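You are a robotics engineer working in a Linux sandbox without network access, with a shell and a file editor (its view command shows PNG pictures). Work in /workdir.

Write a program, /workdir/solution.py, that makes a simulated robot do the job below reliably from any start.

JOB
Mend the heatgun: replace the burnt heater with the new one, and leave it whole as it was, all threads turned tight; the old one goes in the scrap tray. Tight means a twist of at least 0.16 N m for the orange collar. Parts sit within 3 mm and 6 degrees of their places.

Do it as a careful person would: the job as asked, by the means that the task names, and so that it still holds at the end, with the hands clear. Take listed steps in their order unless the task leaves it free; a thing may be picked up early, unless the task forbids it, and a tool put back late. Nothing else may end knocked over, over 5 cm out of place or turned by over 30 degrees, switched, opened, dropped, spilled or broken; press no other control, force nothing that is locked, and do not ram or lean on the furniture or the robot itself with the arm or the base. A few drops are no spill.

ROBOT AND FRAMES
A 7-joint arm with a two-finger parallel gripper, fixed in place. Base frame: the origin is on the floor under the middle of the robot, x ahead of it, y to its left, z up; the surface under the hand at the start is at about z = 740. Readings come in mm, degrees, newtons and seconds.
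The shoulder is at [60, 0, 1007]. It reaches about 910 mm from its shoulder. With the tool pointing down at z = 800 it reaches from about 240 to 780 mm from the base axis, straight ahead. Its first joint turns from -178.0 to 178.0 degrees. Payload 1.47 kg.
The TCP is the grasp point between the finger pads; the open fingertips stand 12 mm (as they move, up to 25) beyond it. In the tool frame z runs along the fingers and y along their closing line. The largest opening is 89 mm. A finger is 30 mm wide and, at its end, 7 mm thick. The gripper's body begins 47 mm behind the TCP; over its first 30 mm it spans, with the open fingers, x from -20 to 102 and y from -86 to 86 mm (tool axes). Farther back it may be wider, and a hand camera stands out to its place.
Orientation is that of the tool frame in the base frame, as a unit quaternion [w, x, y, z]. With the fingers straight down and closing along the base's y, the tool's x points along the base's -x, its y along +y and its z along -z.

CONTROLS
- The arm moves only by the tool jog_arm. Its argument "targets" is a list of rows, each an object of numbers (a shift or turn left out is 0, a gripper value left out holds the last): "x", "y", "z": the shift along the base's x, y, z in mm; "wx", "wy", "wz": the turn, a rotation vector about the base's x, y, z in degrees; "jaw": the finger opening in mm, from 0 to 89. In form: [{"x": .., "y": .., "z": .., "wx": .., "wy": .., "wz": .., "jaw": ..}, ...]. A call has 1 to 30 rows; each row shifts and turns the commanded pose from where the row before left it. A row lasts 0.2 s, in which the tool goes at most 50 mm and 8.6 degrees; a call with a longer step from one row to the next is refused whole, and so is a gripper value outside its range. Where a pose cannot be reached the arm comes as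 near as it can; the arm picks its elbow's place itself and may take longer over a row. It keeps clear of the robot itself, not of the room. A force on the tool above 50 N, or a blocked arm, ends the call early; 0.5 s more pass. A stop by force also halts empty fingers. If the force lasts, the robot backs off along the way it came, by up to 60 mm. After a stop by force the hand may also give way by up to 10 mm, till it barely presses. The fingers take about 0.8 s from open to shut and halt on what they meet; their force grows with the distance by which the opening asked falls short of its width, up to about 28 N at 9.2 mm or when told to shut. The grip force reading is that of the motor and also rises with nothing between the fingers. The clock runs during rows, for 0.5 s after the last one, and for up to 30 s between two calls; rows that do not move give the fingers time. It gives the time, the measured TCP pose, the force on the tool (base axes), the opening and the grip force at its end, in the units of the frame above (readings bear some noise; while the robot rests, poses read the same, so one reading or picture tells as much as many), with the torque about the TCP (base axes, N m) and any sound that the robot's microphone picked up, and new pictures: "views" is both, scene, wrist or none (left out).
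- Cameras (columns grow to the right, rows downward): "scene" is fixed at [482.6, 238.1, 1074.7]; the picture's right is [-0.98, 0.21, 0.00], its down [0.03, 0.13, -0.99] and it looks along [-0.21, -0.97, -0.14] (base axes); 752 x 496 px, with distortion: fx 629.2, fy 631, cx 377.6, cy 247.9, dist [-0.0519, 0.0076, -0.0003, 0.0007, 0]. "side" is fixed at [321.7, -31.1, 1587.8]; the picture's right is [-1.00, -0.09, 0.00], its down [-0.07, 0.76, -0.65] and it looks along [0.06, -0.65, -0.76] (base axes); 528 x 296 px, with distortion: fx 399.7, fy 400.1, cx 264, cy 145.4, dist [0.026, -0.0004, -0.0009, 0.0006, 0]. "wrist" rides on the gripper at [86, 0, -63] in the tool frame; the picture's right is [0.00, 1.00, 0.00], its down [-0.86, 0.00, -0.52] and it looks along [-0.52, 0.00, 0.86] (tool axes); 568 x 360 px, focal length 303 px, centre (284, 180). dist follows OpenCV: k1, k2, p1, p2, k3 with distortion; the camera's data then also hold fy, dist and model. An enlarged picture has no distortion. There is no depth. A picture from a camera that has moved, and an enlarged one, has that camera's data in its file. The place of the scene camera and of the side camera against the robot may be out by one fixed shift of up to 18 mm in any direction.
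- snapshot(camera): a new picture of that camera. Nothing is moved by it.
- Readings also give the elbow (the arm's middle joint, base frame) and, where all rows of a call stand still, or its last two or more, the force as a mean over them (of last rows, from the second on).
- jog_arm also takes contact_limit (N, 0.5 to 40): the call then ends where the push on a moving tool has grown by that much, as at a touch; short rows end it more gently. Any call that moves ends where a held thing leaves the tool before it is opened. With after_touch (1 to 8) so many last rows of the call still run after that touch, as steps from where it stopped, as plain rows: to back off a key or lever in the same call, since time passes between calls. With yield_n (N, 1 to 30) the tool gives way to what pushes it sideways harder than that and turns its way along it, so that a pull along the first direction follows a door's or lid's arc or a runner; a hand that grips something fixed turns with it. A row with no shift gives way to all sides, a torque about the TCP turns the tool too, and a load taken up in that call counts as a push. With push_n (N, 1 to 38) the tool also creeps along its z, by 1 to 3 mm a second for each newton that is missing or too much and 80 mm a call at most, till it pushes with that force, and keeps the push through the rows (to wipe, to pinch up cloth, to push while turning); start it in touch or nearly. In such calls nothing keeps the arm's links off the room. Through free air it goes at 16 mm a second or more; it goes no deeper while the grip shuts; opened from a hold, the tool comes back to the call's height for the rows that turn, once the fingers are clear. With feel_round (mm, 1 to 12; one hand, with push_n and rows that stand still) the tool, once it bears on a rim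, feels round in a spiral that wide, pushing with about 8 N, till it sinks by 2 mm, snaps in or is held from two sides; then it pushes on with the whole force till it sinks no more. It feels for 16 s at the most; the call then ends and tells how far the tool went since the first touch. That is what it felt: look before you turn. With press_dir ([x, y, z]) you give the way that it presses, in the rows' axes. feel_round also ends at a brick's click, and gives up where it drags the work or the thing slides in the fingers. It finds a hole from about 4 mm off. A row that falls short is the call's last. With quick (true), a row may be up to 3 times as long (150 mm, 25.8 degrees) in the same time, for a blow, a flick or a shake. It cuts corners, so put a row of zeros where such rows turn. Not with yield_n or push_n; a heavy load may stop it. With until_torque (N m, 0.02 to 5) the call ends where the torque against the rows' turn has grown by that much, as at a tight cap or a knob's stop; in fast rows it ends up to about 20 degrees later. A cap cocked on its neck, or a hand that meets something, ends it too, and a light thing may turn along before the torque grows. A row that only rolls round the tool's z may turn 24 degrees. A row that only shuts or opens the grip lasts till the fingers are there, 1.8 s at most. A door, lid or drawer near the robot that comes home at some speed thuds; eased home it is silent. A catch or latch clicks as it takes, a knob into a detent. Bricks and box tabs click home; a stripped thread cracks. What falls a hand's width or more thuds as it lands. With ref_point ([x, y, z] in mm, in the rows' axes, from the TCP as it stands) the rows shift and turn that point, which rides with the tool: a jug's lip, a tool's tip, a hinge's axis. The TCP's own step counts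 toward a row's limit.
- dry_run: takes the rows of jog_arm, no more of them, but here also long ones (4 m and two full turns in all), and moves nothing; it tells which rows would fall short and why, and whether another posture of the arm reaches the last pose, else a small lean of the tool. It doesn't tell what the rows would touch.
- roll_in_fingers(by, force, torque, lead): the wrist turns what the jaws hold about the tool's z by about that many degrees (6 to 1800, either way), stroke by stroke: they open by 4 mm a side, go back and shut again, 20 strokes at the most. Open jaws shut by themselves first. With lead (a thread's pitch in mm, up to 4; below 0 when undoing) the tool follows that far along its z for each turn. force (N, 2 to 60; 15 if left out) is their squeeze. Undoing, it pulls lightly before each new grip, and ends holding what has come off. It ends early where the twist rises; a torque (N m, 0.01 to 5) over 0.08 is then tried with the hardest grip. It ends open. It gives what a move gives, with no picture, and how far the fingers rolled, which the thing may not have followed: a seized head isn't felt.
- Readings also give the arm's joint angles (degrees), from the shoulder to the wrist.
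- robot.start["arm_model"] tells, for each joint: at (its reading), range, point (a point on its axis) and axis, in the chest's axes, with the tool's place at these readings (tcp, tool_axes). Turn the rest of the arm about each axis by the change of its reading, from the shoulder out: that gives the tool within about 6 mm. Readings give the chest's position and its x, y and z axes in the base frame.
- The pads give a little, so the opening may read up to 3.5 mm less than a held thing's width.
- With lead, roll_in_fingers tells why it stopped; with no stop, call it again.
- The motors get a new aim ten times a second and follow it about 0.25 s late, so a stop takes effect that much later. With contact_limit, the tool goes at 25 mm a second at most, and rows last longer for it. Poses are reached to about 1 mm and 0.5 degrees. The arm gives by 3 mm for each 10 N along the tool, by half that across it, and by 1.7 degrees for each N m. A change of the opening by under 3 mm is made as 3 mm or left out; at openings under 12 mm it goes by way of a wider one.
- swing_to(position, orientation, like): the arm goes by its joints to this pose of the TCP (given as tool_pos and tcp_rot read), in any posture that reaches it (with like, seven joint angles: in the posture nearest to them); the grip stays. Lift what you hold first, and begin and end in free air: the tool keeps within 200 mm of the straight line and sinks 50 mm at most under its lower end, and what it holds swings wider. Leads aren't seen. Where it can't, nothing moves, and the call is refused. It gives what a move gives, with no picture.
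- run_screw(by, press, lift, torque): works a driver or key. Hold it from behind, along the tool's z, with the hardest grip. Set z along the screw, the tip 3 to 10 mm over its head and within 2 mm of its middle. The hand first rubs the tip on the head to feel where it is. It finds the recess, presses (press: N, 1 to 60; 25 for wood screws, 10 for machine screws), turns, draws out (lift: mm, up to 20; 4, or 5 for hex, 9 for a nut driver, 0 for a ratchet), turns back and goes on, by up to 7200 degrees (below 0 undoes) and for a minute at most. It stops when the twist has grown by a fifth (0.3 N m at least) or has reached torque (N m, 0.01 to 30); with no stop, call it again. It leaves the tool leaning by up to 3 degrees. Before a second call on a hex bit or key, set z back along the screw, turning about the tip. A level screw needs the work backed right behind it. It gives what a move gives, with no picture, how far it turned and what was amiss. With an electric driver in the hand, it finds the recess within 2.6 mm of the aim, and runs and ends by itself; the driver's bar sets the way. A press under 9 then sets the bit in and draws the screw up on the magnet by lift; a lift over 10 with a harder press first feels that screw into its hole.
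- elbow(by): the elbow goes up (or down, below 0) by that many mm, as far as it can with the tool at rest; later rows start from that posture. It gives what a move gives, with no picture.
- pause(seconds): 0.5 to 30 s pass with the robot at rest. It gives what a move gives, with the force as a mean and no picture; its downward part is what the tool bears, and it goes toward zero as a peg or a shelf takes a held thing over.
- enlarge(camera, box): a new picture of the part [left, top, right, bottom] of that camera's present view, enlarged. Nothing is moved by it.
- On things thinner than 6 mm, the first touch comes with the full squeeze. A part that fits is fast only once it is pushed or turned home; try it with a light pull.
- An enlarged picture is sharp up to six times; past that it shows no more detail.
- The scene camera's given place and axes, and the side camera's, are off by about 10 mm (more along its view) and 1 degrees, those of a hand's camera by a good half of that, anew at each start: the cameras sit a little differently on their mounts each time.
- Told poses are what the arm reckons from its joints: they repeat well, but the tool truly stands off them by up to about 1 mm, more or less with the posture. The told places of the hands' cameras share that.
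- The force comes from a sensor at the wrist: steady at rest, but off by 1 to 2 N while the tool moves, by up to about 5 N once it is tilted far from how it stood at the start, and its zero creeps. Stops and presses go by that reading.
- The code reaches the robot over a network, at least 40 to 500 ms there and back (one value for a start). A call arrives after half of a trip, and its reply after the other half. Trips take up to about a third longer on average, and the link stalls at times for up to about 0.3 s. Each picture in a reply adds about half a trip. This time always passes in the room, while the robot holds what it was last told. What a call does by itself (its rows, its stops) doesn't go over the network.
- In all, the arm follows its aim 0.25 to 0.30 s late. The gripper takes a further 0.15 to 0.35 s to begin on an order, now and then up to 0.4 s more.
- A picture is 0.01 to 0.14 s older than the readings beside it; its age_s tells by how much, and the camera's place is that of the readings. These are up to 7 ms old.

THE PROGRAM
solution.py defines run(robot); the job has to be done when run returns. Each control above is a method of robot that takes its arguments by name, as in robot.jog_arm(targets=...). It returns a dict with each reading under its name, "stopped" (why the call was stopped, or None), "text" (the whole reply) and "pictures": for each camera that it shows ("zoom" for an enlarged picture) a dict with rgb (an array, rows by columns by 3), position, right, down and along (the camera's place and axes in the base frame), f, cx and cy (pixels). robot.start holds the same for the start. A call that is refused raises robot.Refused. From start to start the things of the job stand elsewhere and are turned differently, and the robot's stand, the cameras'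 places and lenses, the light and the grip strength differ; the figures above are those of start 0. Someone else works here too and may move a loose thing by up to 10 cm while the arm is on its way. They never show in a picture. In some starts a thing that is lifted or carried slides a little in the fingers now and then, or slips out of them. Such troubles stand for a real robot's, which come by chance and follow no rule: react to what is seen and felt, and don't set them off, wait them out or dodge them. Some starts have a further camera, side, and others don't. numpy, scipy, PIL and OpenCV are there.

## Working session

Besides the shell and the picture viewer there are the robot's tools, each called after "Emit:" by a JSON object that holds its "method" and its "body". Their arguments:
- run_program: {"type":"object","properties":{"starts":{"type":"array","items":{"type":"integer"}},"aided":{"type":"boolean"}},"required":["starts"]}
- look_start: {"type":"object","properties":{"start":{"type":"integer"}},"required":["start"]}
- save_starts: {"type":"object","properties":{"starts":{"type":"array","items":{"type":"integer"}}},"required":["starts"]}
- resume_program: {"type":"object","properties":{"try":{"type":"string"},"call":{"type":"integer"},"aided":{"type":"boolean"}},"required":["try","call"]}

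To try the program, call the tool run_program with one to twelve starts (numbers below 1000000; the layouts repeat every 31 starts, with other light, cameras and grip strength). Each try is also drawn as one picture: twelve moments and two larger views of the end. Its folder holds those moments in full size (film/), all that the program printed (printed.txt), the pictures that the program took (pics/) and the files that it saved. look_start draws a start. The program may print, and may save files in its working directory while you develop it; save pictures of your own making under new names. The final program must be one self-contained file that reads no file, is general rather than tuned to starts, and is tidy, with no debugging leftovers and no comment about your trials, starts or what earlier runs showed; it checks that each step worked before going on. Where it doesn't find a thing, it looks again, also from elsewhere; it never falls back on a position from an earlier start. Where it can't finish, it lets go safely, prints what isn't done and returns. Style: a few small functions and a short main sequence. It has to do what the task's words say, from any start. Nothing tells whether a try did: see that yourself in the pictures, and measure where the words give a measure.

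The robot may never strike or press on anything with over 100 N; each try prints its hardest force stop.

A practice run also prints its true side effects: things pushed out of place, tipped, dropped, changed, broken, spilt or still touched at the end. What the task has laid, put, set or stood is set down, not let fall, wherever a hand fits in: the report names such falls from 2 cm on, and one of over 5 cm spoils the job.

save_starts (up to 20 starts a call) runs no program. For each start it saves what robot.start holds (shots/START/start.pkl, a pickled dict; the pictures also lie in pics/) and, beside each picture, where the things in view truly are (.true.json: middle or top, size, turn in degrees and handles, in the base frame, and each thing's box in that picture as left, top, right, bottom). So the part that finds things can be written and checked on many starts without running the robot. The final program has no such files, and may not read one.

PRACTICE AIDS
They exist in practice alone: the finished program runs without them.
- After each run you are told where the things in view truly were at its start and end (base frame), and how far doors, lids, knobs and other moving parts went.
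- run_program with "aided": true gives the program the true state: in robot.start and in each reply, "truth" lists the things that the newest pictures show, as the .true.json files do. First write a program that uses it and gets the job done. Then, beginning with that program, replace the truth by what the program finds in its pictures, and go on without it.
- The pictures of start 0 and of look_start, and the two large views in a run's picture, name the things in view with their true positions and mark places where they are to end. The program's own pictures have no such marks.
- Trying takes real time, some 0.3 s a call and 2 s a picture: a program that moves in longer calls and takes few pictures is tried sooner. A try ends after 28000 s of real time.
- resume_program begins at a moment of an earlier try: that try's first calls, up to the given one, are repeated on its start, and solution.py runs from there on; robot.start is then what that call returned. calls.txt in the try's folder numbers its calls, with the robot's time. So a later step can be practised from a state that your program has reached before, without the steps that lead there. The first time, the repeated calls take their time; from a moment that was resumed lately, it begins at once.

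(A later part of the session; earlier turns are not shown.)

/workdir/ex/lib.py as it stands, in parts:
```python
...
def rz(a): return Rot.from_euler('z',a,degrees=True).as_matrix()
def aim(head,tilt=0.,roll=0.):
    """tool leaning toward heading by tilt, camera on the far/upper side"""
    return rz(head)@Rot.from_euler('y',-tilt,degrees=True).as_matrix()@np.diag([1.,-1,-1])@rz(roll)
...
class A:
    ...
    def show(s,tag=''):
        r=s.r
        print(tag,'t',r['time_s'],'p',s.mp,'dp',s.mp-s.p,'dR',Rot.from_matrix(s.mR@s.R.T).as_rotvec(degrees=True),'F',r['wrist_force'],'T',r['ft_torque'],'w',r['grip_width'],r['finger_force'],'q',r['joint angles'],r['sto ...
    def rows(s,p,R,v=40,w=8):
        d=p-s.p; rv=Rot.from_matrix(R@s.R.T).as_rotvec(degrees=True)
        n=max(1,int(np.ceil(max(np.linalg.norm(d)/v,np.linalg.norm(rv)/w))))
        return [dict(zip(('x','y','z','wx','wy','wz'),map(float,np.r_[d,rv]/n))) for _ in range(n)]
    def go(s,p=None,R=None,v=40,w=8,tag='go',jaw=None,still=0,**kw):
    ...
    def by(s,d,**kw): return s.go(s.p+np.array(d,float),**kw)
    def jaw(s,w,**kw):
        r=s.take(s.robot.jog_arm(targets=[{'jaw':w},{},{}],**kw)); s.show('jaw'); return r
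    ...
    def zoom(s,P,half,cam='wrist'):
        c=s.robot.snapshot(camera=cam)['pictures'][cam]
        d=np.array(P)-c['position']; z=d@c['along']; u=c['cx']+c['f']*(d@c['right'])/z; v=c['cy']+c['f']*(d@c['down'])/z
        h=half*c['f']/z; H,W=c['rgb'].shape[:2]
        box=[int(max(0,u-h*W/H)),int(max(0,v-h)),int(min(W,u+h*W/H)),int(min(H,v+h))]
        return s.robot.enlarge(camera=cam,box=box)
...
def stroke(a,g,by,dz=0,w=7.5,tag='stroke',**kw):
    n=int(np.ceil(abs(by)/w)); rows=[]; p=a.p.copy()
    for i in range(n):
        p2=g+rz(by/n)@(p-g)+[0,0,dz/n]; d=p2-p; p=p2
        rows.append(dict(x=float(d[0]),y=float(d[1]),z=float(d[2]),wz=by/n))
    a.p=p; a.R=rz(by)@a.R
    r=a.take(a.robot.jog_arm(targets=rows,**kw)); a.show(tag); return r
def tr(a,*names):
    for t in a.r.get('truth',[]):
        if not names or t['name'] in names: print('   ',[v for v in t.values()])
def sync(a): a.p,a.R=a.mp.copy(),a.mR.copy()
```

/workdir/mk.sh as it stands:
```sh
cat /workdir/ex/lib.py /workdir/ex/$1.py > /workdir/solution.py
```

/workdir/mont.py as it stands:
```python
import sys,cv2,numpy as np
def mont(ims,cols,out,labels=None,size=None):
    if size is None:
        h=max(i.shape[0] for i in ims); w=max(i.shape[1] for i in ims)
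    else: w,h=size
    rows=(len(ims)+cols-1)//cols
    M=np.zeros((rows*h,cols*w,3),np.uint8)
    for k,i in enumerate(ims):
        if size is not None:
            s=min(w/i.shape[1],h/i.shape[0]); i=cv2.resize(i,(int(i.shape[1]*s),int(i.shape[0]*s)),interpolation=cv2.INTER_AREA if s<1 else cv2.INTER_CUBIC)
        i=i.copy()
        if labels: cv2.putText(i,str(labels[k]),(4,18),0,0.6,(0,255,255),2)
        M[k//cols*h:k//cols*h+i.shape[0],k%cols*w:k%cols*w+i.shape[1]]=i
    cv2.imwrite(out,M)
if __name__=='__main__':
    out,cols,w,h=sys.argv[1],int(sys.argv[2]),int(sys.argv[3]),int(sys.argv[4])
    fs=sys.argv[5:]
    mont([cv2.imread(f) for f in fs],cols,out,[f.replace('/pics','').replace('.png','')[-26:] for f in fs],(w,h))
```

```bash
cd /workdir; R=$(ls -d runs/* | tail -1); cut -c1-210 $R/printed.txt | grep -v "scrap\|leaflet" | head -70; ls $R/pics/*.png | wc -l; python3 mont.py v/a.png 4 500 330 $(ls $R/pics/*.png | tail -n 20)
```

```text
drift 0.04 t 185.2 p [ 86.1 543.5 933.2] dp [ 0.   0.3 -1.2] dR [0. 0. 0.] F [1.1, -0.7, 0.9] T [-0.11, 0.06, 0.15] w 71.6 0.1 q [52.3, 23.6, 38.6, 149.8, 6.9, -59.8, -16.7]  
drift 0.04 t 191.8 p [ 86.1 543.5 933.2] dp [ 0.   0.3 -2.4] dR [0. 0. 0.] F [1.0, -0.7, 0.8] T [-0.09, 0.06, 0.14] w 71.6 0.2 q [52.3, 23.6, 38.6, 149.8, 6.9, -59.8, -16.7]  
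drift 0.14 t 198.4 p [ 86.3 543.4 936.1] dp [ 0.2 -0.1 -1.3] dR [0. 0. 0.] F [0.5, -0.6, 0.7] T [-0.08, 0.03, 0.08] w 71.6 0.0 q [52.1, 22.8, 38.8, 150.0, 6.9, -59.2, -16.3]  
drift 0.14 t 205.0 p [ 86.1 543.5 939.1] dp [ 0.   0.  -2.5] dR [0. 0. 0.] F [0.9, -1.4, 0.3] T [0.01, 0.05, 0.13] w 71.6 0.1 q [51.9, 22.0, 39.0, 150.1, 7.0, -58.7, -16.0]  
swing t 208.5 p [ 89.8 598.1 999.5] dp [-0.2  0.1 -0.5] dR [ 0.16 -0.   -0.02] F [0.1, -0.4, -0.3] T [0.06, 0.02, 0.0] w 71.6 0.0 q [84.7, 24.9, 3.2, 78.6, -1.4, 76.4, 0.8]  
go t 210.1 p [ 90.1 627.6 960. ] dp [ 0.1 -0.4  0. ] dR [ 0.16 -0.   -0.02] F [0.0, -0.4, -0.2] T [0.06, 0.01, -0.01] w 54.8 0.0 q [84.8, 32.4, 3.5, 73.7, -2.0, 73.8, 1.2]  
go t 213.4 p [ 90.3 627.6 892.7] dp [ 0.3 -0.4 -0.3] dR [ 0.16 -0.   -0.02] F [0.0, -0.7, -0.2] T [0.1, 0.0, 0.0] w 54.8 0.0 q [84.3, 34.7, 4.0, 81.1, -2.5, 64.2, 1.5]  
jaw t 215.4 p [ 90.2 627.6 893.1] dp [ 0.2 -0.4  0.1] dR [ 0.16 -0.   -0.02] F [0.1, -0.7, -0.1] T [0.1, 0.02, 0.0] w 37.6 27.5 q [84.3, 34.6, 4.0, 81.1, -2.5, 64.2, 1.5]  
go t 217.0 p [ 89.8 627.8 897.9] dp [-0.2 -0.2 -0.1] dR [ 0.16 -0.   -0.02] F [-0.1, -0.5, -1.3] T [0.07, -0.02, 0.0] w 37.6 27.4 q [84.3, 34.5, 4.0, 80.6, -2.5, 64.9, 1.5]  
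    ['steel barrel', [90.0, 629.0, 883.0], [44.0, 44.0, 100.0], 1.0, 0, [833.0, 933.0]]
    ['heater', [330.0, 649.0, 753.0], [31.0, 31.0, 75.0], -129.0, 96, [734.0, 772.0]]
    ['orange collar', [90.0, 628.0, 835.0], [58.0, 58.0, 19.0], 91.0, 0, [825.0, 844.0]]
go t 218.6 p [ 89.7 628.  912.9] dp [-0.3  0.  -0.1] dR [ 0.16 -0.   -0.02] F [0.0, -0.5, -1.1] T [0.08, 0.0, 0.0] w 37.6 27.2 q [84.2, 33.8, 4.2, 79.2, -2.5, 67.0, 1.5]  
    ['steel barrel', [90.0, 629.0, 898.0], [44.0, 44.0, 100.0], 1.0, 0, [848.0, 948.0]]
    ['heater', [330.0, 649.0, 753.0], [31.0, 31.0, 75.0], -129.0, 96, [734.0, 772.0]]
    ['orange collar', [90.0, 628.0, 848.0], [58.0, 58.0, 19.0], 91.0, 0, [839.0, 858.0]]
    ['burnt heater', [90.0, 628.0, 856.0], [31.0, 31.0, 75.0], 0.0, 0, [818.0, 893.0]]
go t 221.1 p [  90.1  627.7 1003. ] dp [ 0.1 -0.3  0. ] dR [ 0.16 -0.   -0.02] F [0.0, -0.9, -1.2] T [0.14, -0.01, 0.0] w 37.6 27.4 q [85.8, 32.4, 2.2, 66.5, -1.2, 81.0, 0.7]  
    ['brown sleeve', [90.0, 628.0, 859.0], [31.0, 31.0, 50.0], 0.0, 0, [834.0, 884.0]]
    ['blue spacer', [90.0, 628.0, 890.0], [31.0, 31.0, 11.0], 0.0, 0, [884.0, 895.0]]
    ['steel barrel', [90.0, 629.0, 988.0], [44.0, 44.0, 100.0], 1.0, 0, [938.0, 1038.0]]
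    ['heater', [330.0, 649.0, 753.0], [31.0, 31.0, 75.0], -129.0, 96, [734.0, 772.0]]
    ['orange collar', [90.0, 628.0, 938.0], [58.0, 58.0, 19.0], 91.0, 0, [929.0, 948.0]]
    ['burnt heater', [90.0, 628.0, 856.0], [31.0, 31.0, 75.0], 0.0, 0, [818.0, 893.0]]
go t 224.6 p [-129.9  508.5 1003.1] dp [0.1 0.5 0.1] dR [ 0.16 -0.   -0.02] F [-0.2, -0.6, -1.2] T [0.1, -0.02, -0.01] w 37.6 27.8 q [99.8, 13.1, 12.0, 95.0, -2.9, 72.1, 25.2]  
go t 227.3 p [-129.9  508.6  820.1] dp [0.1 0.6 0.1] dR [ 0.16 -0.   -0.02] F [-0.3, -0.5, -0.9] T [0.09, -0.05, 0.0] w 37.6 27.9 q [102.0, 24.5, 9.2, 110.4, -5.4, 45.3, 27.0]  
go t 230.0 p [-129.7  508.7  805. ] dp [0. 0. 0.] dR [0. 0. 0.] F [0.0, -0.4, 0.1] T [0.07, 0.0, 0.0] w 37.6 28.2 q [102.0, 26.2, 9.1, 110.8, -5.9, 43.3, 27.3] stopped in row 11: the force on the tool changed b
    ['brown sleeve', [90.0, 628.0, 859.0], [31.0, 31.0, 50.0], 0.0, 0, [834.0, 884.0]]
    ['blue spacer', [90.0, 628.0, 890.0], [31.0, 31.0, 11.0], 0.0, 0, [884.0, 895.0]]
    ['steel barrel', [-130.0, 510.0, 790.0], [44.0, 44.0, 100.0], 1.0, 0, [740.0, 840.0]]
    ['heater', [330.0, 649.0, 753.0], [31.0, 31.0, 75.0], -129.0, 96, [734.0, 772.0]]
    ['orange collar', [-130.0, 509.0, 749.0], [58.0, 58.0, 19.0], 91.0, 0, [740.0, 759.0]]
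    ['burnt heater', [90.0, 628.0, 856.0], [31.0, 31.0, 75.0], 0.0, 0, [818.0, 893.0]]
jaw t 231.7 p [-129.4  507.9  804.9] dp [ 0.3 -0.8 -0.1] dR [0. 0. 0.] F [-0.2, -0.4, 0.0] T [0.06, -0.03, 0.0] w 54.8 0.0 q [102.0, 26.0, 9.2, 111.0, -5.9, 43.2, 27.3]  
go t 233.0 p [-129.2  508.   905.4] dp [ 0.5 -0.7  0.4] dR [0. 0. 0.] F [-0.1, -0.8, -0.5] T [0.12, -0.01, 0.0] w 54.8 0.0 q [100.2, 17.2, 11.3, 105.9, -4.0, 57.1, 26.0]  
    ['brown sleeve', [90.0, 628.0, 859.0], [31.0, 31.0, 50.0], 0.0, 0, [834.0, 884.0]]
    ['blue spacer', [90.0, 628.0, 890.0], [31.0, 31.0, 11.0], 0.0, 0, [884.0, 895.0]]
    ['steel barrel', [-129.0, 509.0, 790.0], [44.0, 44.0, 100.0], 1.0, 0, [740.0, 840.0]]
    ['heater', [330.0, 649.0, 753.0], [31.0, 31.0, 75.0], -129.0, 96, [734.0, 772.0]]
    ['orange collar', [-130.0, 509.0, 749.0], [58.0, 58.0, 19.0], 91.0, 0, [740.0, 759.0]]
    ['burnt heater', [90.0, 628.0, 856.0], [31.0, 31.0, 75.0], 0.0, 0, [818.0, 893.0]]
go t 235.1 p [ 89.5 578.  980. ] dp [-0.5  0.   0. ] dR [-0.08  0.08  0.  ] F [0.2, -0.8, 0.1] T [0.13, 0.04, 0.0] w 54.8 0.1 q [84.7, 20.7, 2.8, 87.9, -0.9, 71.2, 0.4]  
swing t 238.6 p [ 90.4 537.9 900.5] dp [ 0.4 -0.1  0.5] dR [ 0.01 -0.09 -0.1 ] F [0.8, -0.8, 0.4] T [-0.03, 0.05, 0.12] w 54.8 0.0 q [70.2, 26.9, 17.6, 149.4, 1.7, -65.2, -8.5]  
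    ['brown sleeve', [91.0, 628.0, 859.0], [31.0, 31.0, 50.0], 2.0, 1, [834.0, 884.0]]
    ['blue spacer', [92.0, 629.0, 890.0], [31.0, 31.0, 11.0], 32.0, 1, [884.0, 895.0]]
    ['steel barrel', [-129.0, 509.0, 790.0], [44.0, 44.0, 100.0], 1.0, 0, [740.0, 840.0]]
    ['heater', [330.0, 649.0, 753.0], [31.0, 31.0, 75.0], -129.0, 96, [734.0, 772.0]]
    ['orange collar', [-130.0, 509.0, 749.0], [58.0, 58.0, 19.0], 91.0, 0, [740.0, 759.0]]
    ['burnt heater', [90.0, 628.0, 856.0], [31.0, 31.0, 75.0], 0.0, 1, [818.0, 893.0]]
swing t 242.7 p [ 89.7 617.8 960.4] dp [-0.3 -0.2  0.4] dR [ 0.08 -0.24 -0.02] F [-0.5, -0.1, -0.8] T [0.01, -0.07, 0.0] w 54.8 0.0 q [84.4, 30.0, 4.1, 77.3, -2.3, 72.7, 1.3]  
    ['brown sleeve', [90.0, 636.0, 864.0], [31.0, 31.0, 50.0], 2.0, 13, [836.0, 892.0]]
    ['blue spacer', [90.0, 645.0, 894.0], [31.0, 31.0, 11.0], 33.0, 13, [883.0, 904.0]]
    ['steel barrel', [-129.0, 509.0, 790.0], [44.0, 44.0, 100.0], 1.0, 0, [740.0, 840.0]]
    ['heater', [330.0, 649.0, 753.0], [31.0, 31.0, 75.0], -129.0, 96, [734.0, 772.0]]
    ['orange collar', [-130.0, 509.0, 749.0], [58.0, 58.0, 19.0], 91.0, 0, [740.0, 759.0]]
    ['burnt heater', [90.0, 636.0, 861.0], [31.0, 31.0, 75.0], 0.0, 13, [820.0, 901.0]]
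22
```

View /workdir/v/a.png

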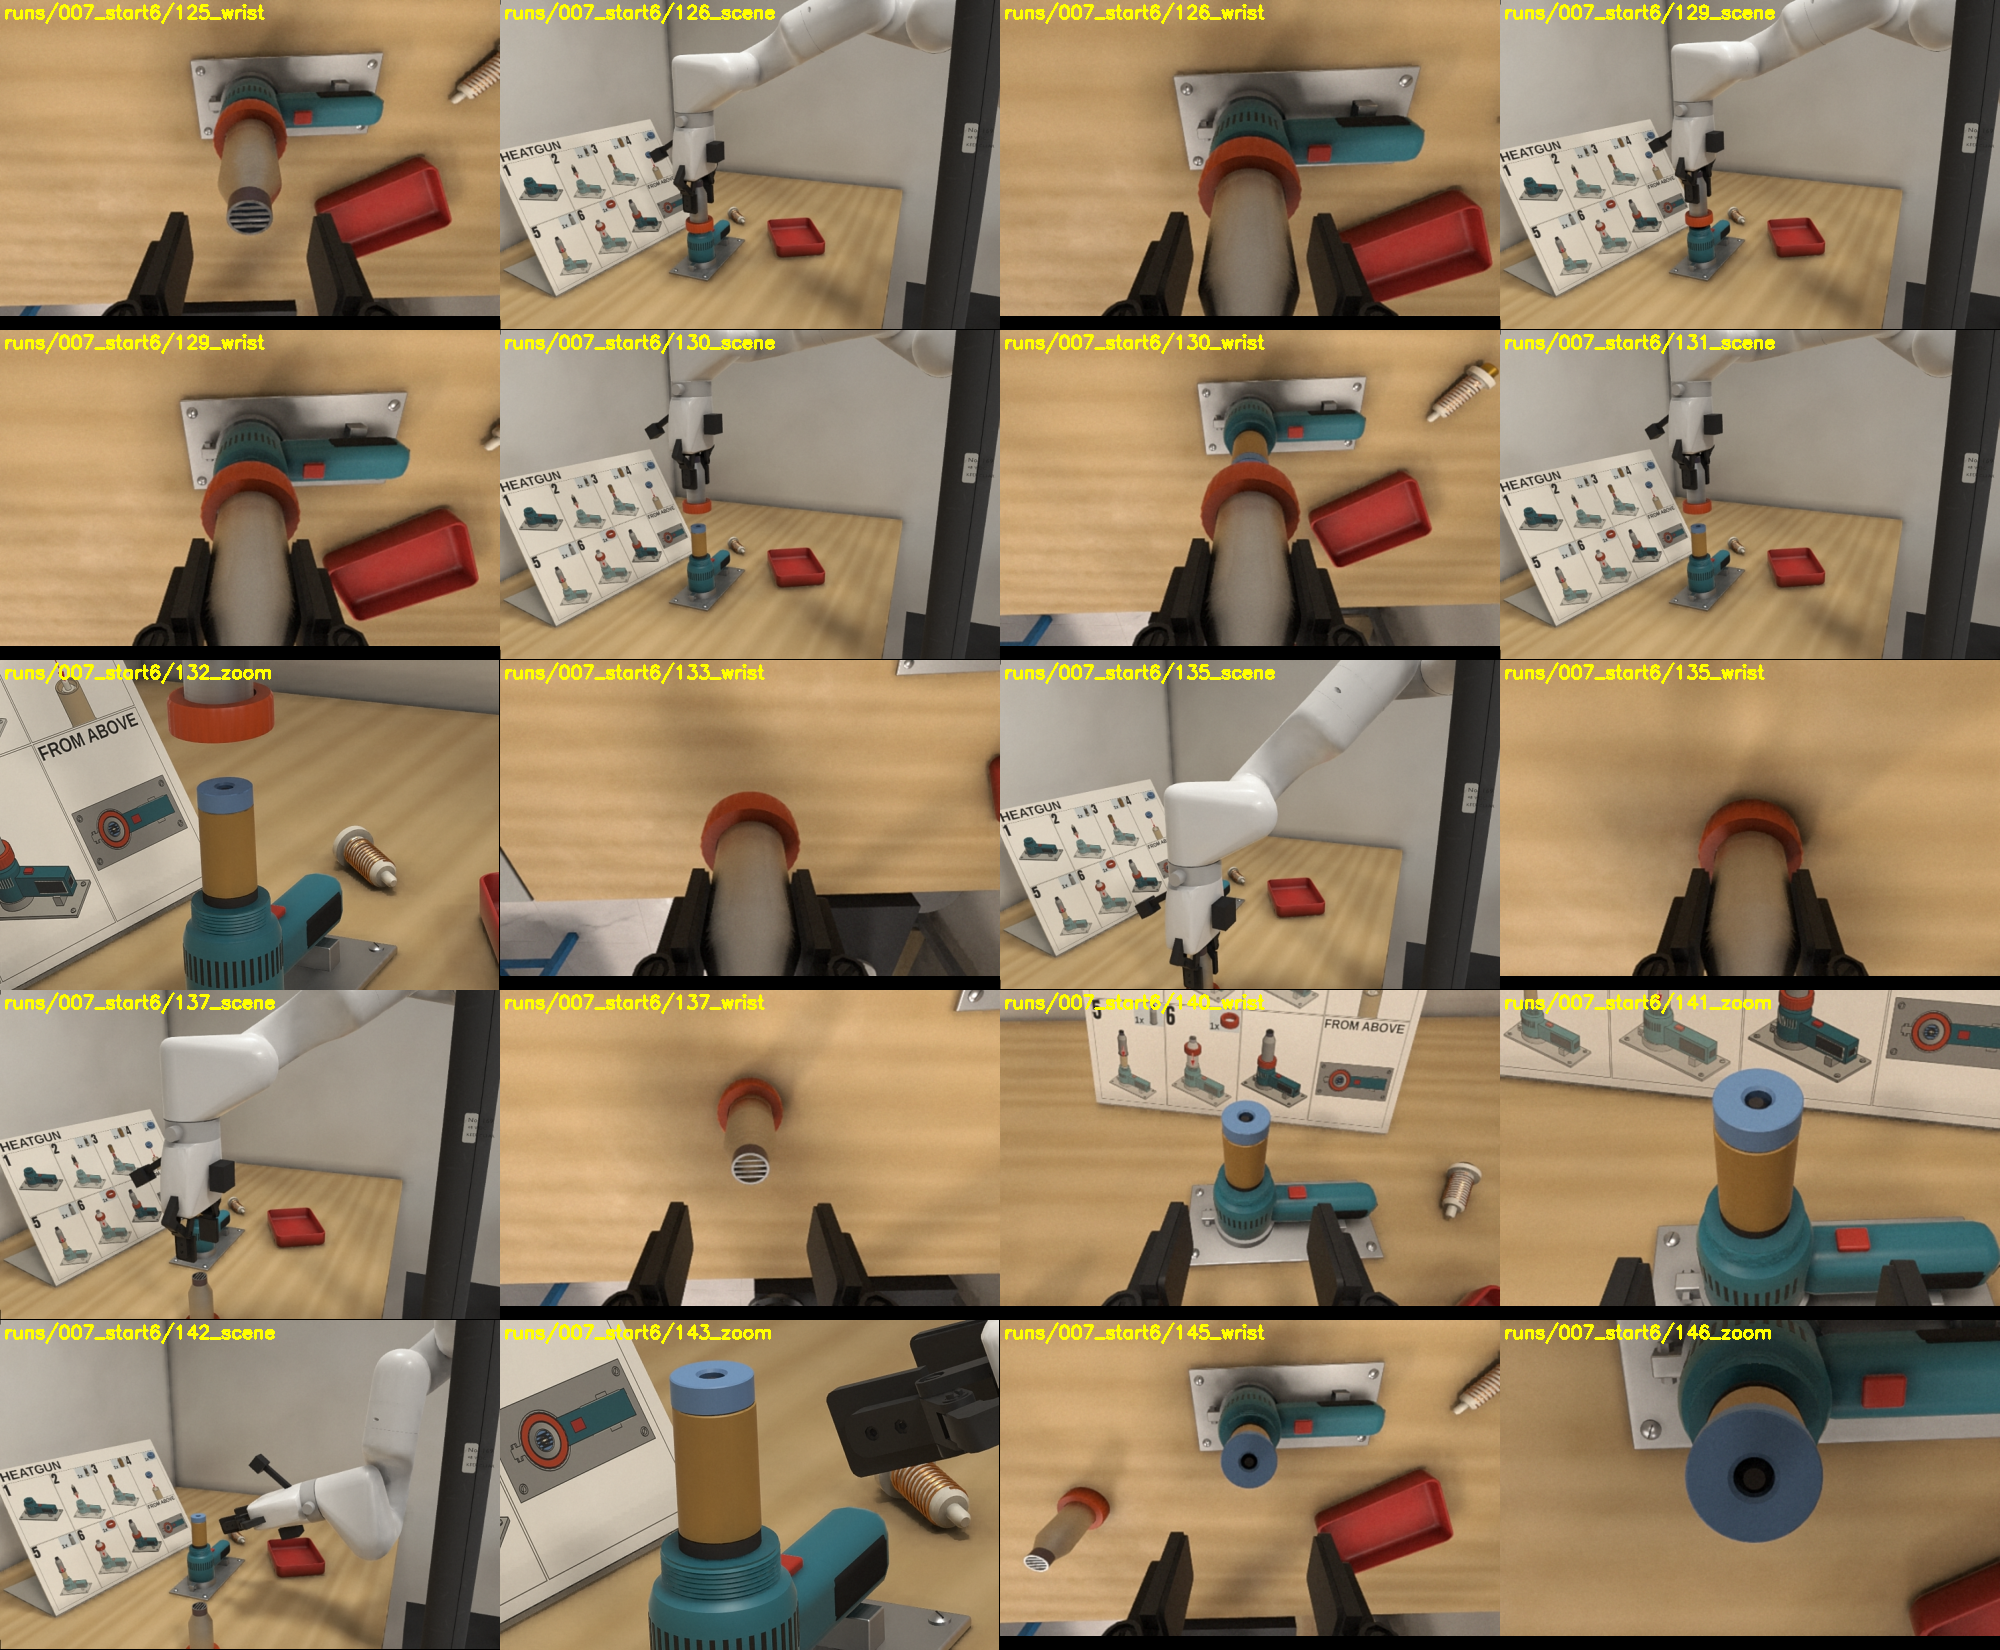

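```bash
cd /workdir; cat runs/007_start6/calls.txt | tail -30 | tr '\n' ';'
```

```text
89 175.0 s jog_arm;90 176.8 s jog_arm;91 178.4 s jog_arm;92 185.2 s jog_arm;93 191.8 s jog_arm;94 198.4 s jog_arm;95 205.0 s jog_arm;96 208.5 s swing_to;97 210.1 s jog_arm;98 213.4 s jog_arm;99 215.4 s jog_arm;100 217.0 s jog_arm;101 218.6 s jog_arm;102 221.1 s jog_arm;103 221.3 s snapshot;104 221.5 s enlarge;105 224.6 s jog_arm;106 227.3 s jog_arm;107 230.0 s jog_arm;108 231.7 s jog_arm;109 233.0 s jog_arm;110 235.1 s jog_arm;111 238.6 s swing_to;112 238.7 s snapshot;113 238.8 s enlarge;114 238.9 s snapshot;115 239.1 s enlarge;116 242.7 s swing_to;117 242.7 s snapshot;118 242.9 s enlarge;
```

```bash
cd /workdir; python3 - <<'E'
s=open('ex/lib.py').read()
s=s.replace("""        return [dict(zip(('x','y','z','wx','wy','wz'),map(float,np.r_[d,rv]/n))) for _ in range(n)]""","""        c=np.round(np.outer(np.arange(n+1)/n,np.r_[d,rv]),1)
        return [dict(zip(('x','y','z','wx','wy','wz'),map(float,np.round(x,1)))) for x in np.diff(c,axis=0)]""")
s=s.replace("""        p2=g+rz(by/n)@(p-g)+[0,0,dz/n]; d=p2-p; p=p2""","""        p2=g+rz(by*(i+1)/n)@(a.p-g)+[0,0,dz*(i+1)/n]; d=np.round(p2-p,1); p=p+d""")
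s=s.replace("if not names or t['name'] in names: print('   ',[v for v in t.values()])","if (t['name'] in names if names else 'scrap' not in t['name'] and t['name']!='leaflet'): print('   ',t['name'],t['centre'],t['yaw'],t['tilt'])")
s=s.replace(""",'q',r['joint angles'],r['stopped'] or ''""",""",'q',[round(x) for x in r['joint angles']],(r['stopped'] or '')[:60]""")
open('ex/lib.py','w').write(s)
E
cat > ex/e5.py <<'E'
def run(robot):
    a=A(robot)
    g=np.array([90,628,0.])
    head=np.degrees(np.arctan2(g[1],g[0]-60))
    R=aim(head)
    a.go(g+[0,0,940],R,jaw=50)
    a.go(g+[0,0,885],v=15,contact_limit=8,views='wrist')
    a.jaw(26); print(a.r['text'])
    a.by([0,0,5],v=1); 
    a.by([0,0,70],v=8,views='both'); tr(a,'brown sleeve','blue spacer','burnt heater')
    a.zoom(g+[0,0,890],90,'scene')
    a.by([-120,-180,0],v=30)
    a.go([a.p[0],a.p[1],885-94+15],v=20)
    a.by([0,0,-25],v=2,contact_limit=3,views='wrist'); tr(a,'brown sleeve','blue spacer')
    a.jaw(50)
    a.by([0,0,60],views='wrist'); tr(a,'brown sleeve','blue spacer')
    a.go([a.p[0],a.p[1],950])
    a.go(g+[0,0,950],jaw=40)
    a.zoom(g+[0,0,860],45)
    a.go(g+[0,0,868],v=15,contact_limit=8,views='wrist')
    a.jaw(0)
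    for k in range(8):
        a.by([0,0,1.5],v=1.5,tag='pull'); print([l for l in a.r['text'].split('\n') if 'sound' in l or 'hear' in l])
    a.by([0,0,30],v=8,views='both'); tr(a,'burnt heater')
    a.zoom(g+[0,0,850],45,'scene')
    a.zoom(g+[0,0,828],30)
    for off in (0,2,4):
        a.go(g+[off,0,882],v=10)
        for k in range(9):
            a.by([0,0,-2],v=1,tag='push%d'%off); print([l for l in a.r['text'].split('\n') if 'sound' in l or 'hear' in l],end='')
            if a.r['wrist_force'][2]>15: break
        a.robot.snapshot(camera='wrist')
        a.by([0,0,0],views='wrist'); tr(a,'burnt heater')
        a.go(g+[off,0,885],v=2)
E
sh mk.sh e5
```

```text
(no output)
```

Emit:
{"method": "resume_program", "body": {"try": "007_start6", "call": 110, "aided": true}}

```text
start 6: the program ran to its end; ended at 316 s after 70 calls; force stops 0; side effects: gun burnt is still touched; picture: runs/008_start6/film.png
truly, at the start (base frame, mm): steel barrel middle [90.0, 628.0, 878.0], turned 0.0 degrees; heater middle [330.0, 649.0, 753.0], turned -129.0 degrees; orange collar middle [90.0, 628.0, 829.0], turned 0.0 degrees; gun scrap top [259.0, 471.0, 744.0], turned 29.0 degrees
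truly, at the end (base frame, mm): brown sleeve middle [-29.0, 448.0, 765.0], turned 0.0 degrees; blue spacer middle [-29.0, 448.0, 795.0], turned 2.0 degrees; steel barrel middle [-130.0, 508.0, 790.0], turned 13.0 degrees; heater middle [330.0, 649.0, 753.0], turned -129.0 degrees; orange collar middle [-130.0, 508.0, 749.0], turned 97.0 degrees; burnt heater middle [93.0, 628.0, 873.0], turned 0.0 degrees; gun scrap top [259.0, 471.0, 744.0], turned 29.0 degrees; leaflet middle [99.0, 878.0, 873.0], turned -11.0 degrees; scrap tray middle [259.0, 471.0, 755.0], turned 29.0 degrees
]push2 t 298.4 p [ 90.1 627.7 872.4] dp [-1.9 -0.3  8.4] dR [0.17 0.16 0.16] F [-2.8, -6.4, 11.9] T [-0.12, 0.12, 0.0] w 22.0 28.0 q [85, 36, 3, 83, -2, 61, 1]  
[]go t 299.4 p [ 90.1 627.7 872.4] dp [-1.9 -0.3  8.4] dR [0.17 0.16 0.16] F [-2.6, -6.4, 11.9] T [-0.11, 0.15, 0.0] w 22.0 28.2 q [85, 36, 3, 83, -2, 61, 1]  
    burnt heater [90.0, 628.0, 861.0] 0.0 0
go t 302.3 p [ 92.  627.2 884.6] dp [ 0.  -0.8 -0.4] dR [0. 0. 0.] F [0.0, -0.6, -0.8] T [0.09, 0.0, 0.0] w 22.0 27.8 q [85, 35, 3, 82, -2, 63, 1]  
go t 303.1 p [ 94.1 628.1 882.4] dp [0.1 0.1 0.4] dR [0. 0. 0.] F [0.1, -0.9, -0.8] T [0.14, 0.01, -0.01] w 22.0 28.2 q [85, 35, 3, 82, -2, 63, 1]  
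push4 t 304.1 p [ 93.9 627.1 879.4] dp [-0.1 -0.9 -0.6] dR [0. 0. 0.] F [0.1, -0.8, -0.6] T [0.12, 0.02, 0.0] w 22.0 28.0 q [85, 35, 3, 82, -2, 62, 1]  
[]push4 t 305.1 p [ 94.1 627.4 877.7] dp [ 0.1 -0.6 -0.3] dR [0. 0. 0.] F [0.1, -0.5, -0.8] T [0.09, 0.02, -0.01] w 22.0 28.3 q [85, 36, 3, 82, -2, 62, 1]  
[]push4 t 306.2 p [ 94.  627.6 877.6] dp [ 0.  -0.4  1.6] dR [ 0.08 -0.08 -0.  ] F [0.2, -0.5, 1.1] T [0.1, 0.01, -0.01] w 22.0 28.3 q [85, 36, 3, 82, -2, 62, 1]  
[]push4 t 307.2 p [ 94.  627.6 877.6] dp [ 0.  -0.4  3.6] dR [ 0.08 -0.08 -0.  ] F [0.2, -2.3, 4.7] T [0.04, 0.02, -0.01] w 22.0 28.3 q [85, 36, 3, 82, -2, 62, 1]  
[]push4 t 308.2 p [ 94.  627.7 877.6] dp [ 0.  -0.3  5.6] dR [ 0.08 -0.08 -0.  ] F [0.0, -3.9, 7.4] T [-0.01, -0.01, -0.02] w 22.0 28.2 q [85, 36, 3, 82, -2, 62, 1]  
[]push4 t 309.2 p [ 94.  627.8 877.6] dp [ 0.  -0.2  7.6] dR [ 0.08 -0.08 -0.  ] F [0.1, -5.4, 10.1] T [-0.05, 0.01, -0.03] w 22.0 28.0 q [85, 36, 3, 82, -2, 62, 1]  
[]push4 t 310.2 p [ 93.9 628.5 877.6] dp [-0.1  0.5  9.6] dR [ 0.48 -0.17  0.  ] F [0.3, -4.7, 11.8] T [0.08, -0.06, -0.01] w 22.0 28.0 q [85, 36, 3, 82, -2, 62, 1]  
[]push4 t 311.3 p [ 93.9 628.5 877.6] dp [-0.1  0.5 11.6] dR [ 0.56 -0.26  0.  ] F [0.3, -6.3, 14.8] T [0.02, -0.05, -0.02] w 22.0 28.0 q [85, 36, 3, 82, -2, 62, 1]  
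[]push4 t 312.3 p [ 93.8 628.5 877.6] dp [-0.2  0.5 13.6] dR [ 0.56 -0.26  0.  ] F [0.3, -7.9, 17.4] T [-0.03, -0.05, -0.02] w 22.0 28.3 q [85, 36, 3, 82, -2, 62, 1]  
[]go t 313.3 p [ 93.8 628.5 877.6] dp [-0.2  0.5 13.6] dR [ 0.56 -0.26  0.  ] F [0.2, -7.8, 17.5] T [-0.04, -0.05, -0.02] w 22.0 28.3 q [85, 36, 3, 82, -2, 62, 1]  
    burnt heater [94.0, 629.0, 865.0] 0.0 0
go t 316.1 p [ 93.2 627.3 885.3] dp [-0.8 -0.7  0.3] dR [0. 0. 0.] F [0.1, -0.8, -0.8] T [0.12, 0.01, -0.01] w 22.0 28.4 q [85, 35, 3, 82, -2, 63, 1]
```

```bash
cd /workdir; R=$(ls -d runs/* | tail -1); cut -c1-210 $R/printed.txt | sed 's/dR \[[^]]*\]//' | grep -v "scrap\|leaflet\|^\[\]$" | head -90; ls $R/pics/*.png | wc -l; python3 mont.py v/a.png 4 500 330 $(ls $R/pics/*.png | tail -n 22 | head -16)
```

```text
go t 236.7 p [ 90.7 627.5 940.1] dp [ 0.7 -0.5  0.1]  F [0.2, -0.7, -0.2] T [0.11, 0.02, -0.01] w 49.6 0.1 q [85, 33, 3, 76, -2, 71, 1]  
go t 239.5 p [ 90.7 627.6 885. ] dp [ 0.7 -0.4  0. ]  F [-0.2, -0.6, 0.0] T [0.09, -0.03, 0.0] w 49.6 0.2 q [84, 35, 4, 82, -2, 63, 1]  
jaw t 241.9 p [ 90.  627.3 885.2] dp [ 0.  -0.7  0.2]  F [-0.3, -0.7, 0.0] T [0.12, -0.05, 0.0] w 30.8 16.6 q [85, 35, 4, 82, -2, 63, 1]  
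time_s: 241.9
tool_pos: [90.0, 627.3, 885.2]
tcp_rot: [0.001, 0.724, 0.69, 0.002]
wrist_force: [-0.3, -0.7, 0.0]
mean force: [-0.25, -0.75, -0.01]
ft_torque: [0.12, -0.05, 0.0]
grip_width: 30.8
finger_force: 16.6
joint angles: [84.7, 35.0, 3.6, 81.8, -2.5, 63.1, 1.4]
elbow: [76.0, 210.2, 1217.2]
joints allow a turn about the tool's z of: [180.0, -190.0]
chest position: [0.1, 0.0, 1007.0]
chest axes: [[1.0, 0.0, 0.0], [0.0, 1.0, 0.0], [0.0, 0.0, 1.0]]
go t 243.6 p [ 89.7 627.3 890. ] dp [-0.3 -0.7  0. ]  F [0.0, -0.5, -0.4] T [0.07, 0.01, 0.0] w 30.8 16.3 q [85, 35, 4, 81, -2, 64, 1]  
go t 246.0 p [ 89.6 627.9 959.9] dp [-0.4 -0.1 -0.1]  F [0.5, -1.0, -0.8] T [0.15, 0.07, -0.01] w 30.8 16.0 q [84, 32, 4, 73, -3, 74, 1]  
    brown sleeve [90.0, 629.0, 934.0] 0.0 0
    blue spacer [90.0, 629.0, 964.0] 2.0 0
    burnt heater [90.0, 628.0, 856.0] 0.0 0
go t 248.6 p [-30.3 447.4 960.3] dp [-0.3 -0.6  0.3]  F [-0.2, -0.7, -0.1] T [0.09, -0.02, 0.0] w 30.8 16.5 q [89, -2, 12, 120, 0, 62, 14]  
go t 250.8 p [-29.9 447.3 805.9] dp [ 0.1 -0.7 -0.1]  F [-0.2, -0.6, -0.2] T [0.1, -0.03, 0.0] w 30.8 15.8 q [94, 12, 8, 131, -3, 36, 16]  
go t 253.5 p [-29.6 448.1 791.1] dp [0. 0. 0.]  F [0.1, -0.7, 0.2] T [0.09, -0.01, 0.0] w 30.8 16.9 q [94, 15, 8, 131, -4, 34, 17] stopped in row 10: the force on the tool changed by as much  
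    brown sleeve [-30.0, 449.0, 765.0] 0.0 0
    blue spacer [-30.0, 449.0, 796.0] 2.0 0
jaw t 255.2 p [-29.5 447.5 791.1] dp [ 0.1 -0.6  0. ]  F [-0.3, -0.6, -0.3] T [0.1, -0.04, 0.0] w 50.0 0.0 q [94, 14, 8, 132, -4, 34, 17]  
go t 256.2 p [-30.1 447.2 851. ] dp [-0.5 -0.9 -0.1]  F [-0.2, -1.1, -0.8] T [0.16, -0.03, 0.0] w 50.0 0.1 q [92, 7, 9, 129, -2, 44, 16]  
    brown sleeve [-29.0, 448.0, 765.0] 0.0 0
    blue spacer [-29.0, 448.0, 795.0] 2.0 0
go t 257.5 p [-29.7 446.6 949.8] dp [-0.1 -1.5 -0.2]  F [-0.3, -0.8, -0.3] T [0.12, -0.06, 0.0] w 50.0 0.1 q [91, -2, 10, 122, 0, 60, 14]  
go t 259.3 p [ 89.9 627.4 949.6] dp [-0.1 -0.6 -0.4]  F [-0.8, -0.8, -0.1] T [0.15, -0.13, 0.0] w 40.0 0.1 q [85, 33, 3, 75, -2, 73, 1]  
go t 263.5 p [ 90.1 627.8 867.8] dp [ 0.1 -0.2 -0.2]  F [-0.5, -0.4, 0.3] T [0.06, -0.07, 0.0] w 40.0 0.1 q [84, 36, 4, 83, -3, 61, 2]  
jaw t 265.4 p [ 90.1 627.6 867.4] dp [ 0.1 -0.4 -0.6]  F [-0.6, -0.7, 0.1] T [0.09, -0.09, 0.01] w 22.0 27.9 q [84, 36, 4, 83, -3, 61, 2]  
pull t 266.2 p [ 90.1 627.6 867.4] dp [ 0.1 -0.4 -2.1]  F [-0.4, 0.8, -3.8] T [0.13, -0.07, 0.0] w 22.0 27.9 q [84, 36, 4, 83, -3, 61, 2]  
pull t 267.0 p [ 90.1 627.6 867.4] dp [ 0.1 -0.4 -3.6]  F [-0.5, 0.9, -6.8] T [0.14, -0.07, 0.0] w 22.0 27.7 q [84, 36, 4, 83, -3, 61, 2]  
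pull t 267.8 p [ 90.1 627.6 867.5] dp [ 0.1 -0.4 -5. ]  F [-0.4, 1.8, -11.3] T [0.17, -0.07, 0.0] w 22.0 27.5 q [84, 36, 4, 83, -3, 61, 2]  
pull t 268.6 p [ 90.1 627.6 867.5] dp [ 0.1 -0.4 -6.5]  F [-0.5, 1.4, -14.6] T [0.21, -0.08, -0.01] w 22.0 28.3 q [84, 36, 4, 83, -3, 61, 2]  
pull t 269.5 p [ 90.1 627.6 868.7] dp [ 0.1 -0.4 -6.8]  F [-0.4, 1.8, -15.6] T [0.22, -0.06, 0.0] w 22.0 27.6 q [84, 36, 4, 83, -3, 61, 2]  
pull t 270.3 p [ 90.1 627.6 869.9] dp [ 0.1 -0.4 -7.1]  F [-0.5, 1.9, -15.8] T [0.22, -0.08, 0.0] w 22.0 27.8 q [84, 36, 4, 83, -3, 61, 2]  
pull t 271.1 p [ 90.3 630.9 886.5] dp [0.3 2.9 8. ]  F [-0.1, -0.5, 2.6] T [0.11, -0.03, 0.0] w 22.0 27.8 q [84, 35, 4, 82, -3, 62, 2]  
['heard: pop']
pull t 271.9 p [ 89.8 628.  879.9] dp [-0.2  0.  -0.1]  F [-0.4, -0.6, -0.8] T [0.1, -0.06, 0.0] w 22.0 27.9 q [84, 35, 4, 82, -3, 62, 2]  
go t 273.4 p [ 90.2 627.8 909.7] dp [ 0.2 -0.2 -0.3]  F [-0.3, -0.9, -1.2] T [0.13, -0.04, 0.0] w 22.0 28.6 q [84, 34, 4, 80, -3, 66, 2]  
    burnt heater [90.0, 628.0, 898.0] 0.0 0
go t 275.3 p [ 89.6 627.5 882.9] dp [-0.4 -0.5  0.9]  F [0.1, -0.7, -0.4] T [0.11, 0.01, 0.0] w 22.0 28.1 q [84, 35, 4, 82, -3, 63, 2]  
push0 t 276.4 p [ 89.6 627.1 879.6] dp [-0.4 -0.9 -0.4]  F [0.0, -0.3, 0.0] T [0.05, 0.0, 0.0] w 22.0 27.4 q [84, 35, 4, 82, -3, 62, 2]  
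[]push0 t 277.4 p [ 89.5 627.2 877.5] dp [-0.5 -0.8 -0.5]  F [-0.1, -0.7, -0.2] T [0.1, -0.02, 0.0] w 22.0 27.8 q [84, 35, 4, 82, -3, 62, 2]  
[]push0 t 278.4 p [ 89.8 627.2 876.8] dp [-0.2 -0.8  0.8]  F [0.4, -0.3, 0.9] T [0.14, -0.04, 0.0] w 22.0 28.0 q [84, 36, 4, 83, -3, 62, 2]  
[]push0 t 279.4 p [ 90.1 627.7 875.7] dp [ 0.1 -0.3  1.7]  F [0.3, -1.6, 3.4] T [0.08, -0.01, 0.0] w 22.0 27.7 q [84, 36, 4, 82, -3, 62, 2]  
[]push0 t 280.4 p [ 90.1 627.6 875.1] dp [ 0.1 -0.4  3.1]  F [0.4, -2.4, 5.1] T [0.03, 0.01, 0.0] w 22.0 27.9 q [84, 36, 4, 82, -3, 62, 2]  
[]push0 t 281.5 p [ 89.9 627.6 874.4] dp [-0.1 -0.4  4.4]  F [0.2, -3.1, 6.8] T [-0.04, -0.02, 0.0] w 22.0 27.6 q [84, 36, 4, 82, -3, 62, 2]  
[]push0 t 282.5 p [ 89.9 627.7 873. ] dp [-0.1 -0.3  5. ]  F [-0.3, -4.1, 8.4] T [-0.09, -0.07, 0.0] w 22.0 27.7 q [84, 36, 4, 82, -3, 62, 2]  
[]push0 t 283.5 p [ 89.9 627.7 872.6] dp [-0.1 -0.3  6.6]  F [-0.1, -5.4, 10.6] T [-0.13, -0.04, -0.02] w 22.0 28.4 q [84, 36, 4, 82, -3, 62, 2]  
[]push0 t 284.5 p [ 89.8 627.9 872.4] dp [-0.2 -0.1  8.4]  F [-0.2, -7.0, 13.5] T [-0.18, -0.04, 0.0] w 22.0 27.8 q [84, 36, 4, 82, -3, 62, 2]  
[]go t 285.5 p [ 89.8 627.9 872.4] dp [-0.2 -0.1  8.4]  F [-0.3, -7.0, 13.4] T [-0.18, -0.06, -0.01] w 22.0 27.8 q [84, 36, 4, 82, -3, 62, 2]  
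    burnt heater [90.0, 628.0, 860.0] 0.0 0
go t 288.4 p [ 89.5 627.3 885.5] dp [-0.5 -0.7  0.5]  F [-0.1, -0.9, -0.6] T [0.14, -0.01, 0.0] w 22.0 27.7 q [84, 35, 5, 82, -3, 63, 2]  
go t 289.2 p [ 91.7 628.1 882.2] dp [-0.3  0.1  0.2]  F [-0.2, -0.8, -0.3] T [0.12, -0.03, -0.01] w 22.0 28.0 q [84, 35, 5, 82, -3, 63, 2]  
push2 t 290.2 p [ 92.1 627.4 880.5] dp [ 0.1 -0.6  0.5]  F [-0.3, -0.9, -0.7] T [0.13, -0.05, 0.0] w 22.0 28.0 q [84, 35, 5, 82, -3, 62, 2]  
[]push2 t 291.2 p [ 91.7 627.6 877.4] dp [-0.3 -0.4 -0.6]  F [-0.2, -0.8, -0.4] T [0.11, -0.04, -0.01] w 22.0 27.7 q [84, 36, 5, 82, -3, 62, 2]  
[]push2 t 292.3 p [ 90.1 627.8 876.7] dp [-1.9 -0.2  0.7]  F [-1.9, -1.6, 0.6] T [0.11, 0.02, 0.0] w 22.0 27.7 q [84, 36, 5, 82, -3, 62, 2]  
[]push2 t 293.3 p [ 90.5 627.5 876.1] dp [-1.5 -0.5  2.1]  F [-2.5, -0.8, 2.0] T [0.12, 0.11, 0.0] w 22.0 27.6 q [84, 36, 5, 83, -3, 62, 2]  
[]push2 t 294.3 p [ 90.3 627.6 875.1] dp [-1.7 -0.4  3.1]  F [-2.6, -1.9, 4.3] T [0.07, 0.12, 0.0] w 22.0 28.2 q [84, 36, 5, 83, -3, 62, 2]  
[]push2 t 295.3 p [ 90.4 627.8 874.4] dp [-1.6 -0.2  4.4]  F [-2.8, -3.0, 5.8] T [0.04, 0.08, 0.0] w 22.0 28.4 q [84, 36, 5, 83, -3, 62, 2]  
[]push2 t 296.4 p [ 90.1 627.9 873.5] dp [-1.9 -0.1  5.5]  F [-2.5, -3.6, 6.7] T [0.0, 0.17, 0.0] w 22.0 27.9 q [85, 36, 3, 83, -2, 62, 1]  
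[]push2 t 297.4 p [ 90.1 627.9 873.3] dp [-1.9 -0.1  7.3]  F [-2.6, -5.0, 9.1] T [-0.06, 0.15, 0.0] w 22.0 28.1 q [85, 36, 3, 83, -2, 61, 1]  
[]push2 t 298.4 p [ 90.1 627.7 872.4] dp [-1.9 -0.3  8.4]  F [-2.8, -6.4, 11.9] T [-0.12, 0.12, 0.0] w 22.0 28.0 q [85, 36, 3, 83, -2, 61, 1]  
[]go t 299.4 p [ 90.1 627.7 872.4] dp [-1.9 -0.3  8.4]  F [-2.6, -6.4, 11.9] T [-0.11, 0.15, 0.0] w 22.0 28.2 q [85, 36, 3, 83, -2, 61, 1]  
    burnt heater [90.0, 628.0, 861.0] 0.0 0
go t 302.3 p [ 92.  627.2 884.6] dp [ 0.  -0.8 -0.4]  F [0.0, -0.6, -0.8] T [0.09, 0.0, 0.0] w 22.0 27.8 q [85, 35, 3, 82, -2, 63, 1]  
go t 303.1 p [ 94.1 628.1 882.4] dp [0.1 0.1 0.4]  F [0.1, -0.9, -0.8] T [0.14, 0.01, -0.01] w 22.0 28.2 q [85, 35, 3, 82, -2, 63, 1]  
push4 t 304.1 p [ 93.9 627.1 879.4] dp [-0.1 -0.9 -0.6]  F [0.1, -0.8, -0.6] T [0.12, 0.02, 0.0] w 22.0 28.0 q [85, 35, 3, 82, -2, 62, 1]  
[]push4 t 305.1 p [ 94.1 627.4 877.7] dp [ 0.1 -0.6 -0.3]  F [0.1, -0.5, -0.8] T [0.09, 0.02, -0.01] w 22.0 28.3 q [85, 36, 3, 82, -2, 62, 1]  
[]push4 t 306.2 p [ 94.  627.6 877.6] dp [ 0.  -0.4  1.6]  F [0.2, -0.5, 1.1] T [0.1, 0.01, -0.01] w 22.0 28.3 q [85, 36, 3, 82, -2, 62, 1]  
[]push4 t 307.2 p [ 94.  627.6 877.6] dp [ 0.  -0.4  3.6]  F [0.2, -2.3, 4.7] T [0.04, 0.02, -0.01] w 22.0 28.3 q [85, 36, 3, 82, -2, 62, 1]  
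[]push4 t 308.2 p [ 94.  627.7 877.6] dp [ 0.  -0.3  5.6]  F [0.0, -3.9, 7.4] T [-0.01, -0.01, -0.02] w 22.0 28.2 q [85, 36, 3, 82, -2, 62, 1]  
[]push4 t 309.2 p [ 94.  627.8 877.6] dp [ 0.  -0.2  7.6]  F [0.1, -5.4, 10.1] T [-0.05, 0.01, -0.03] w 22.0 28.0 q [85, 36, 3, 82, -2, 62, 1]  
[]push4 t 310.2 p [ 93.9 628.5 877.6] dp [-0.1  0.5  9.6]  F [0.3, -4.7, 11.8] T [0.08, -0.06, -0.01] w 22.0 28.0 q [85, 36, 3, 82, -2, 62, 1]  
[]push4 t 311.3 p [ 93.9 628.5 877.6] dp [-0.1  0.5 11.6]  F [0.3, -6.3, 14.8] T [0.02, -0.05, -0.02] w 22.0 28.0 q [85, 36, 3, 82, -2, 62, 1]  
[]push4 t 312.3 p [ 93.8 628.5 877.6] dp [-0.2  0.5 13.6]  F [0.3, -7.9, 17.4] T [-0.03, -0.05, -0.02] w 22.0 28.3 q [85, 36, 3, 82, -2, 62, 1]  
[]go t 313.3 p [ 93.8 628.5 877.6] dp [-0.2  0.5 13.6]  F [0.2, -7.8, 17.5] T [-0.04, -0.05, -0.02] w 22.0 28.3 q [85, 36, 3, 82, -2, 62, 1]  
    burnt heater [94.0, 629.0, 865.0] 0.0 0
go t 316.1 p [ 93.2 627.3 885.3] dp [-0.8 -0.7  0.3]  F [0.1, -0.8, -0.8] T [0.12, 0.01, -0.01] w 22.0 28.4 q [85, 35, 3, 82, -2, 63, 1]  
22
```

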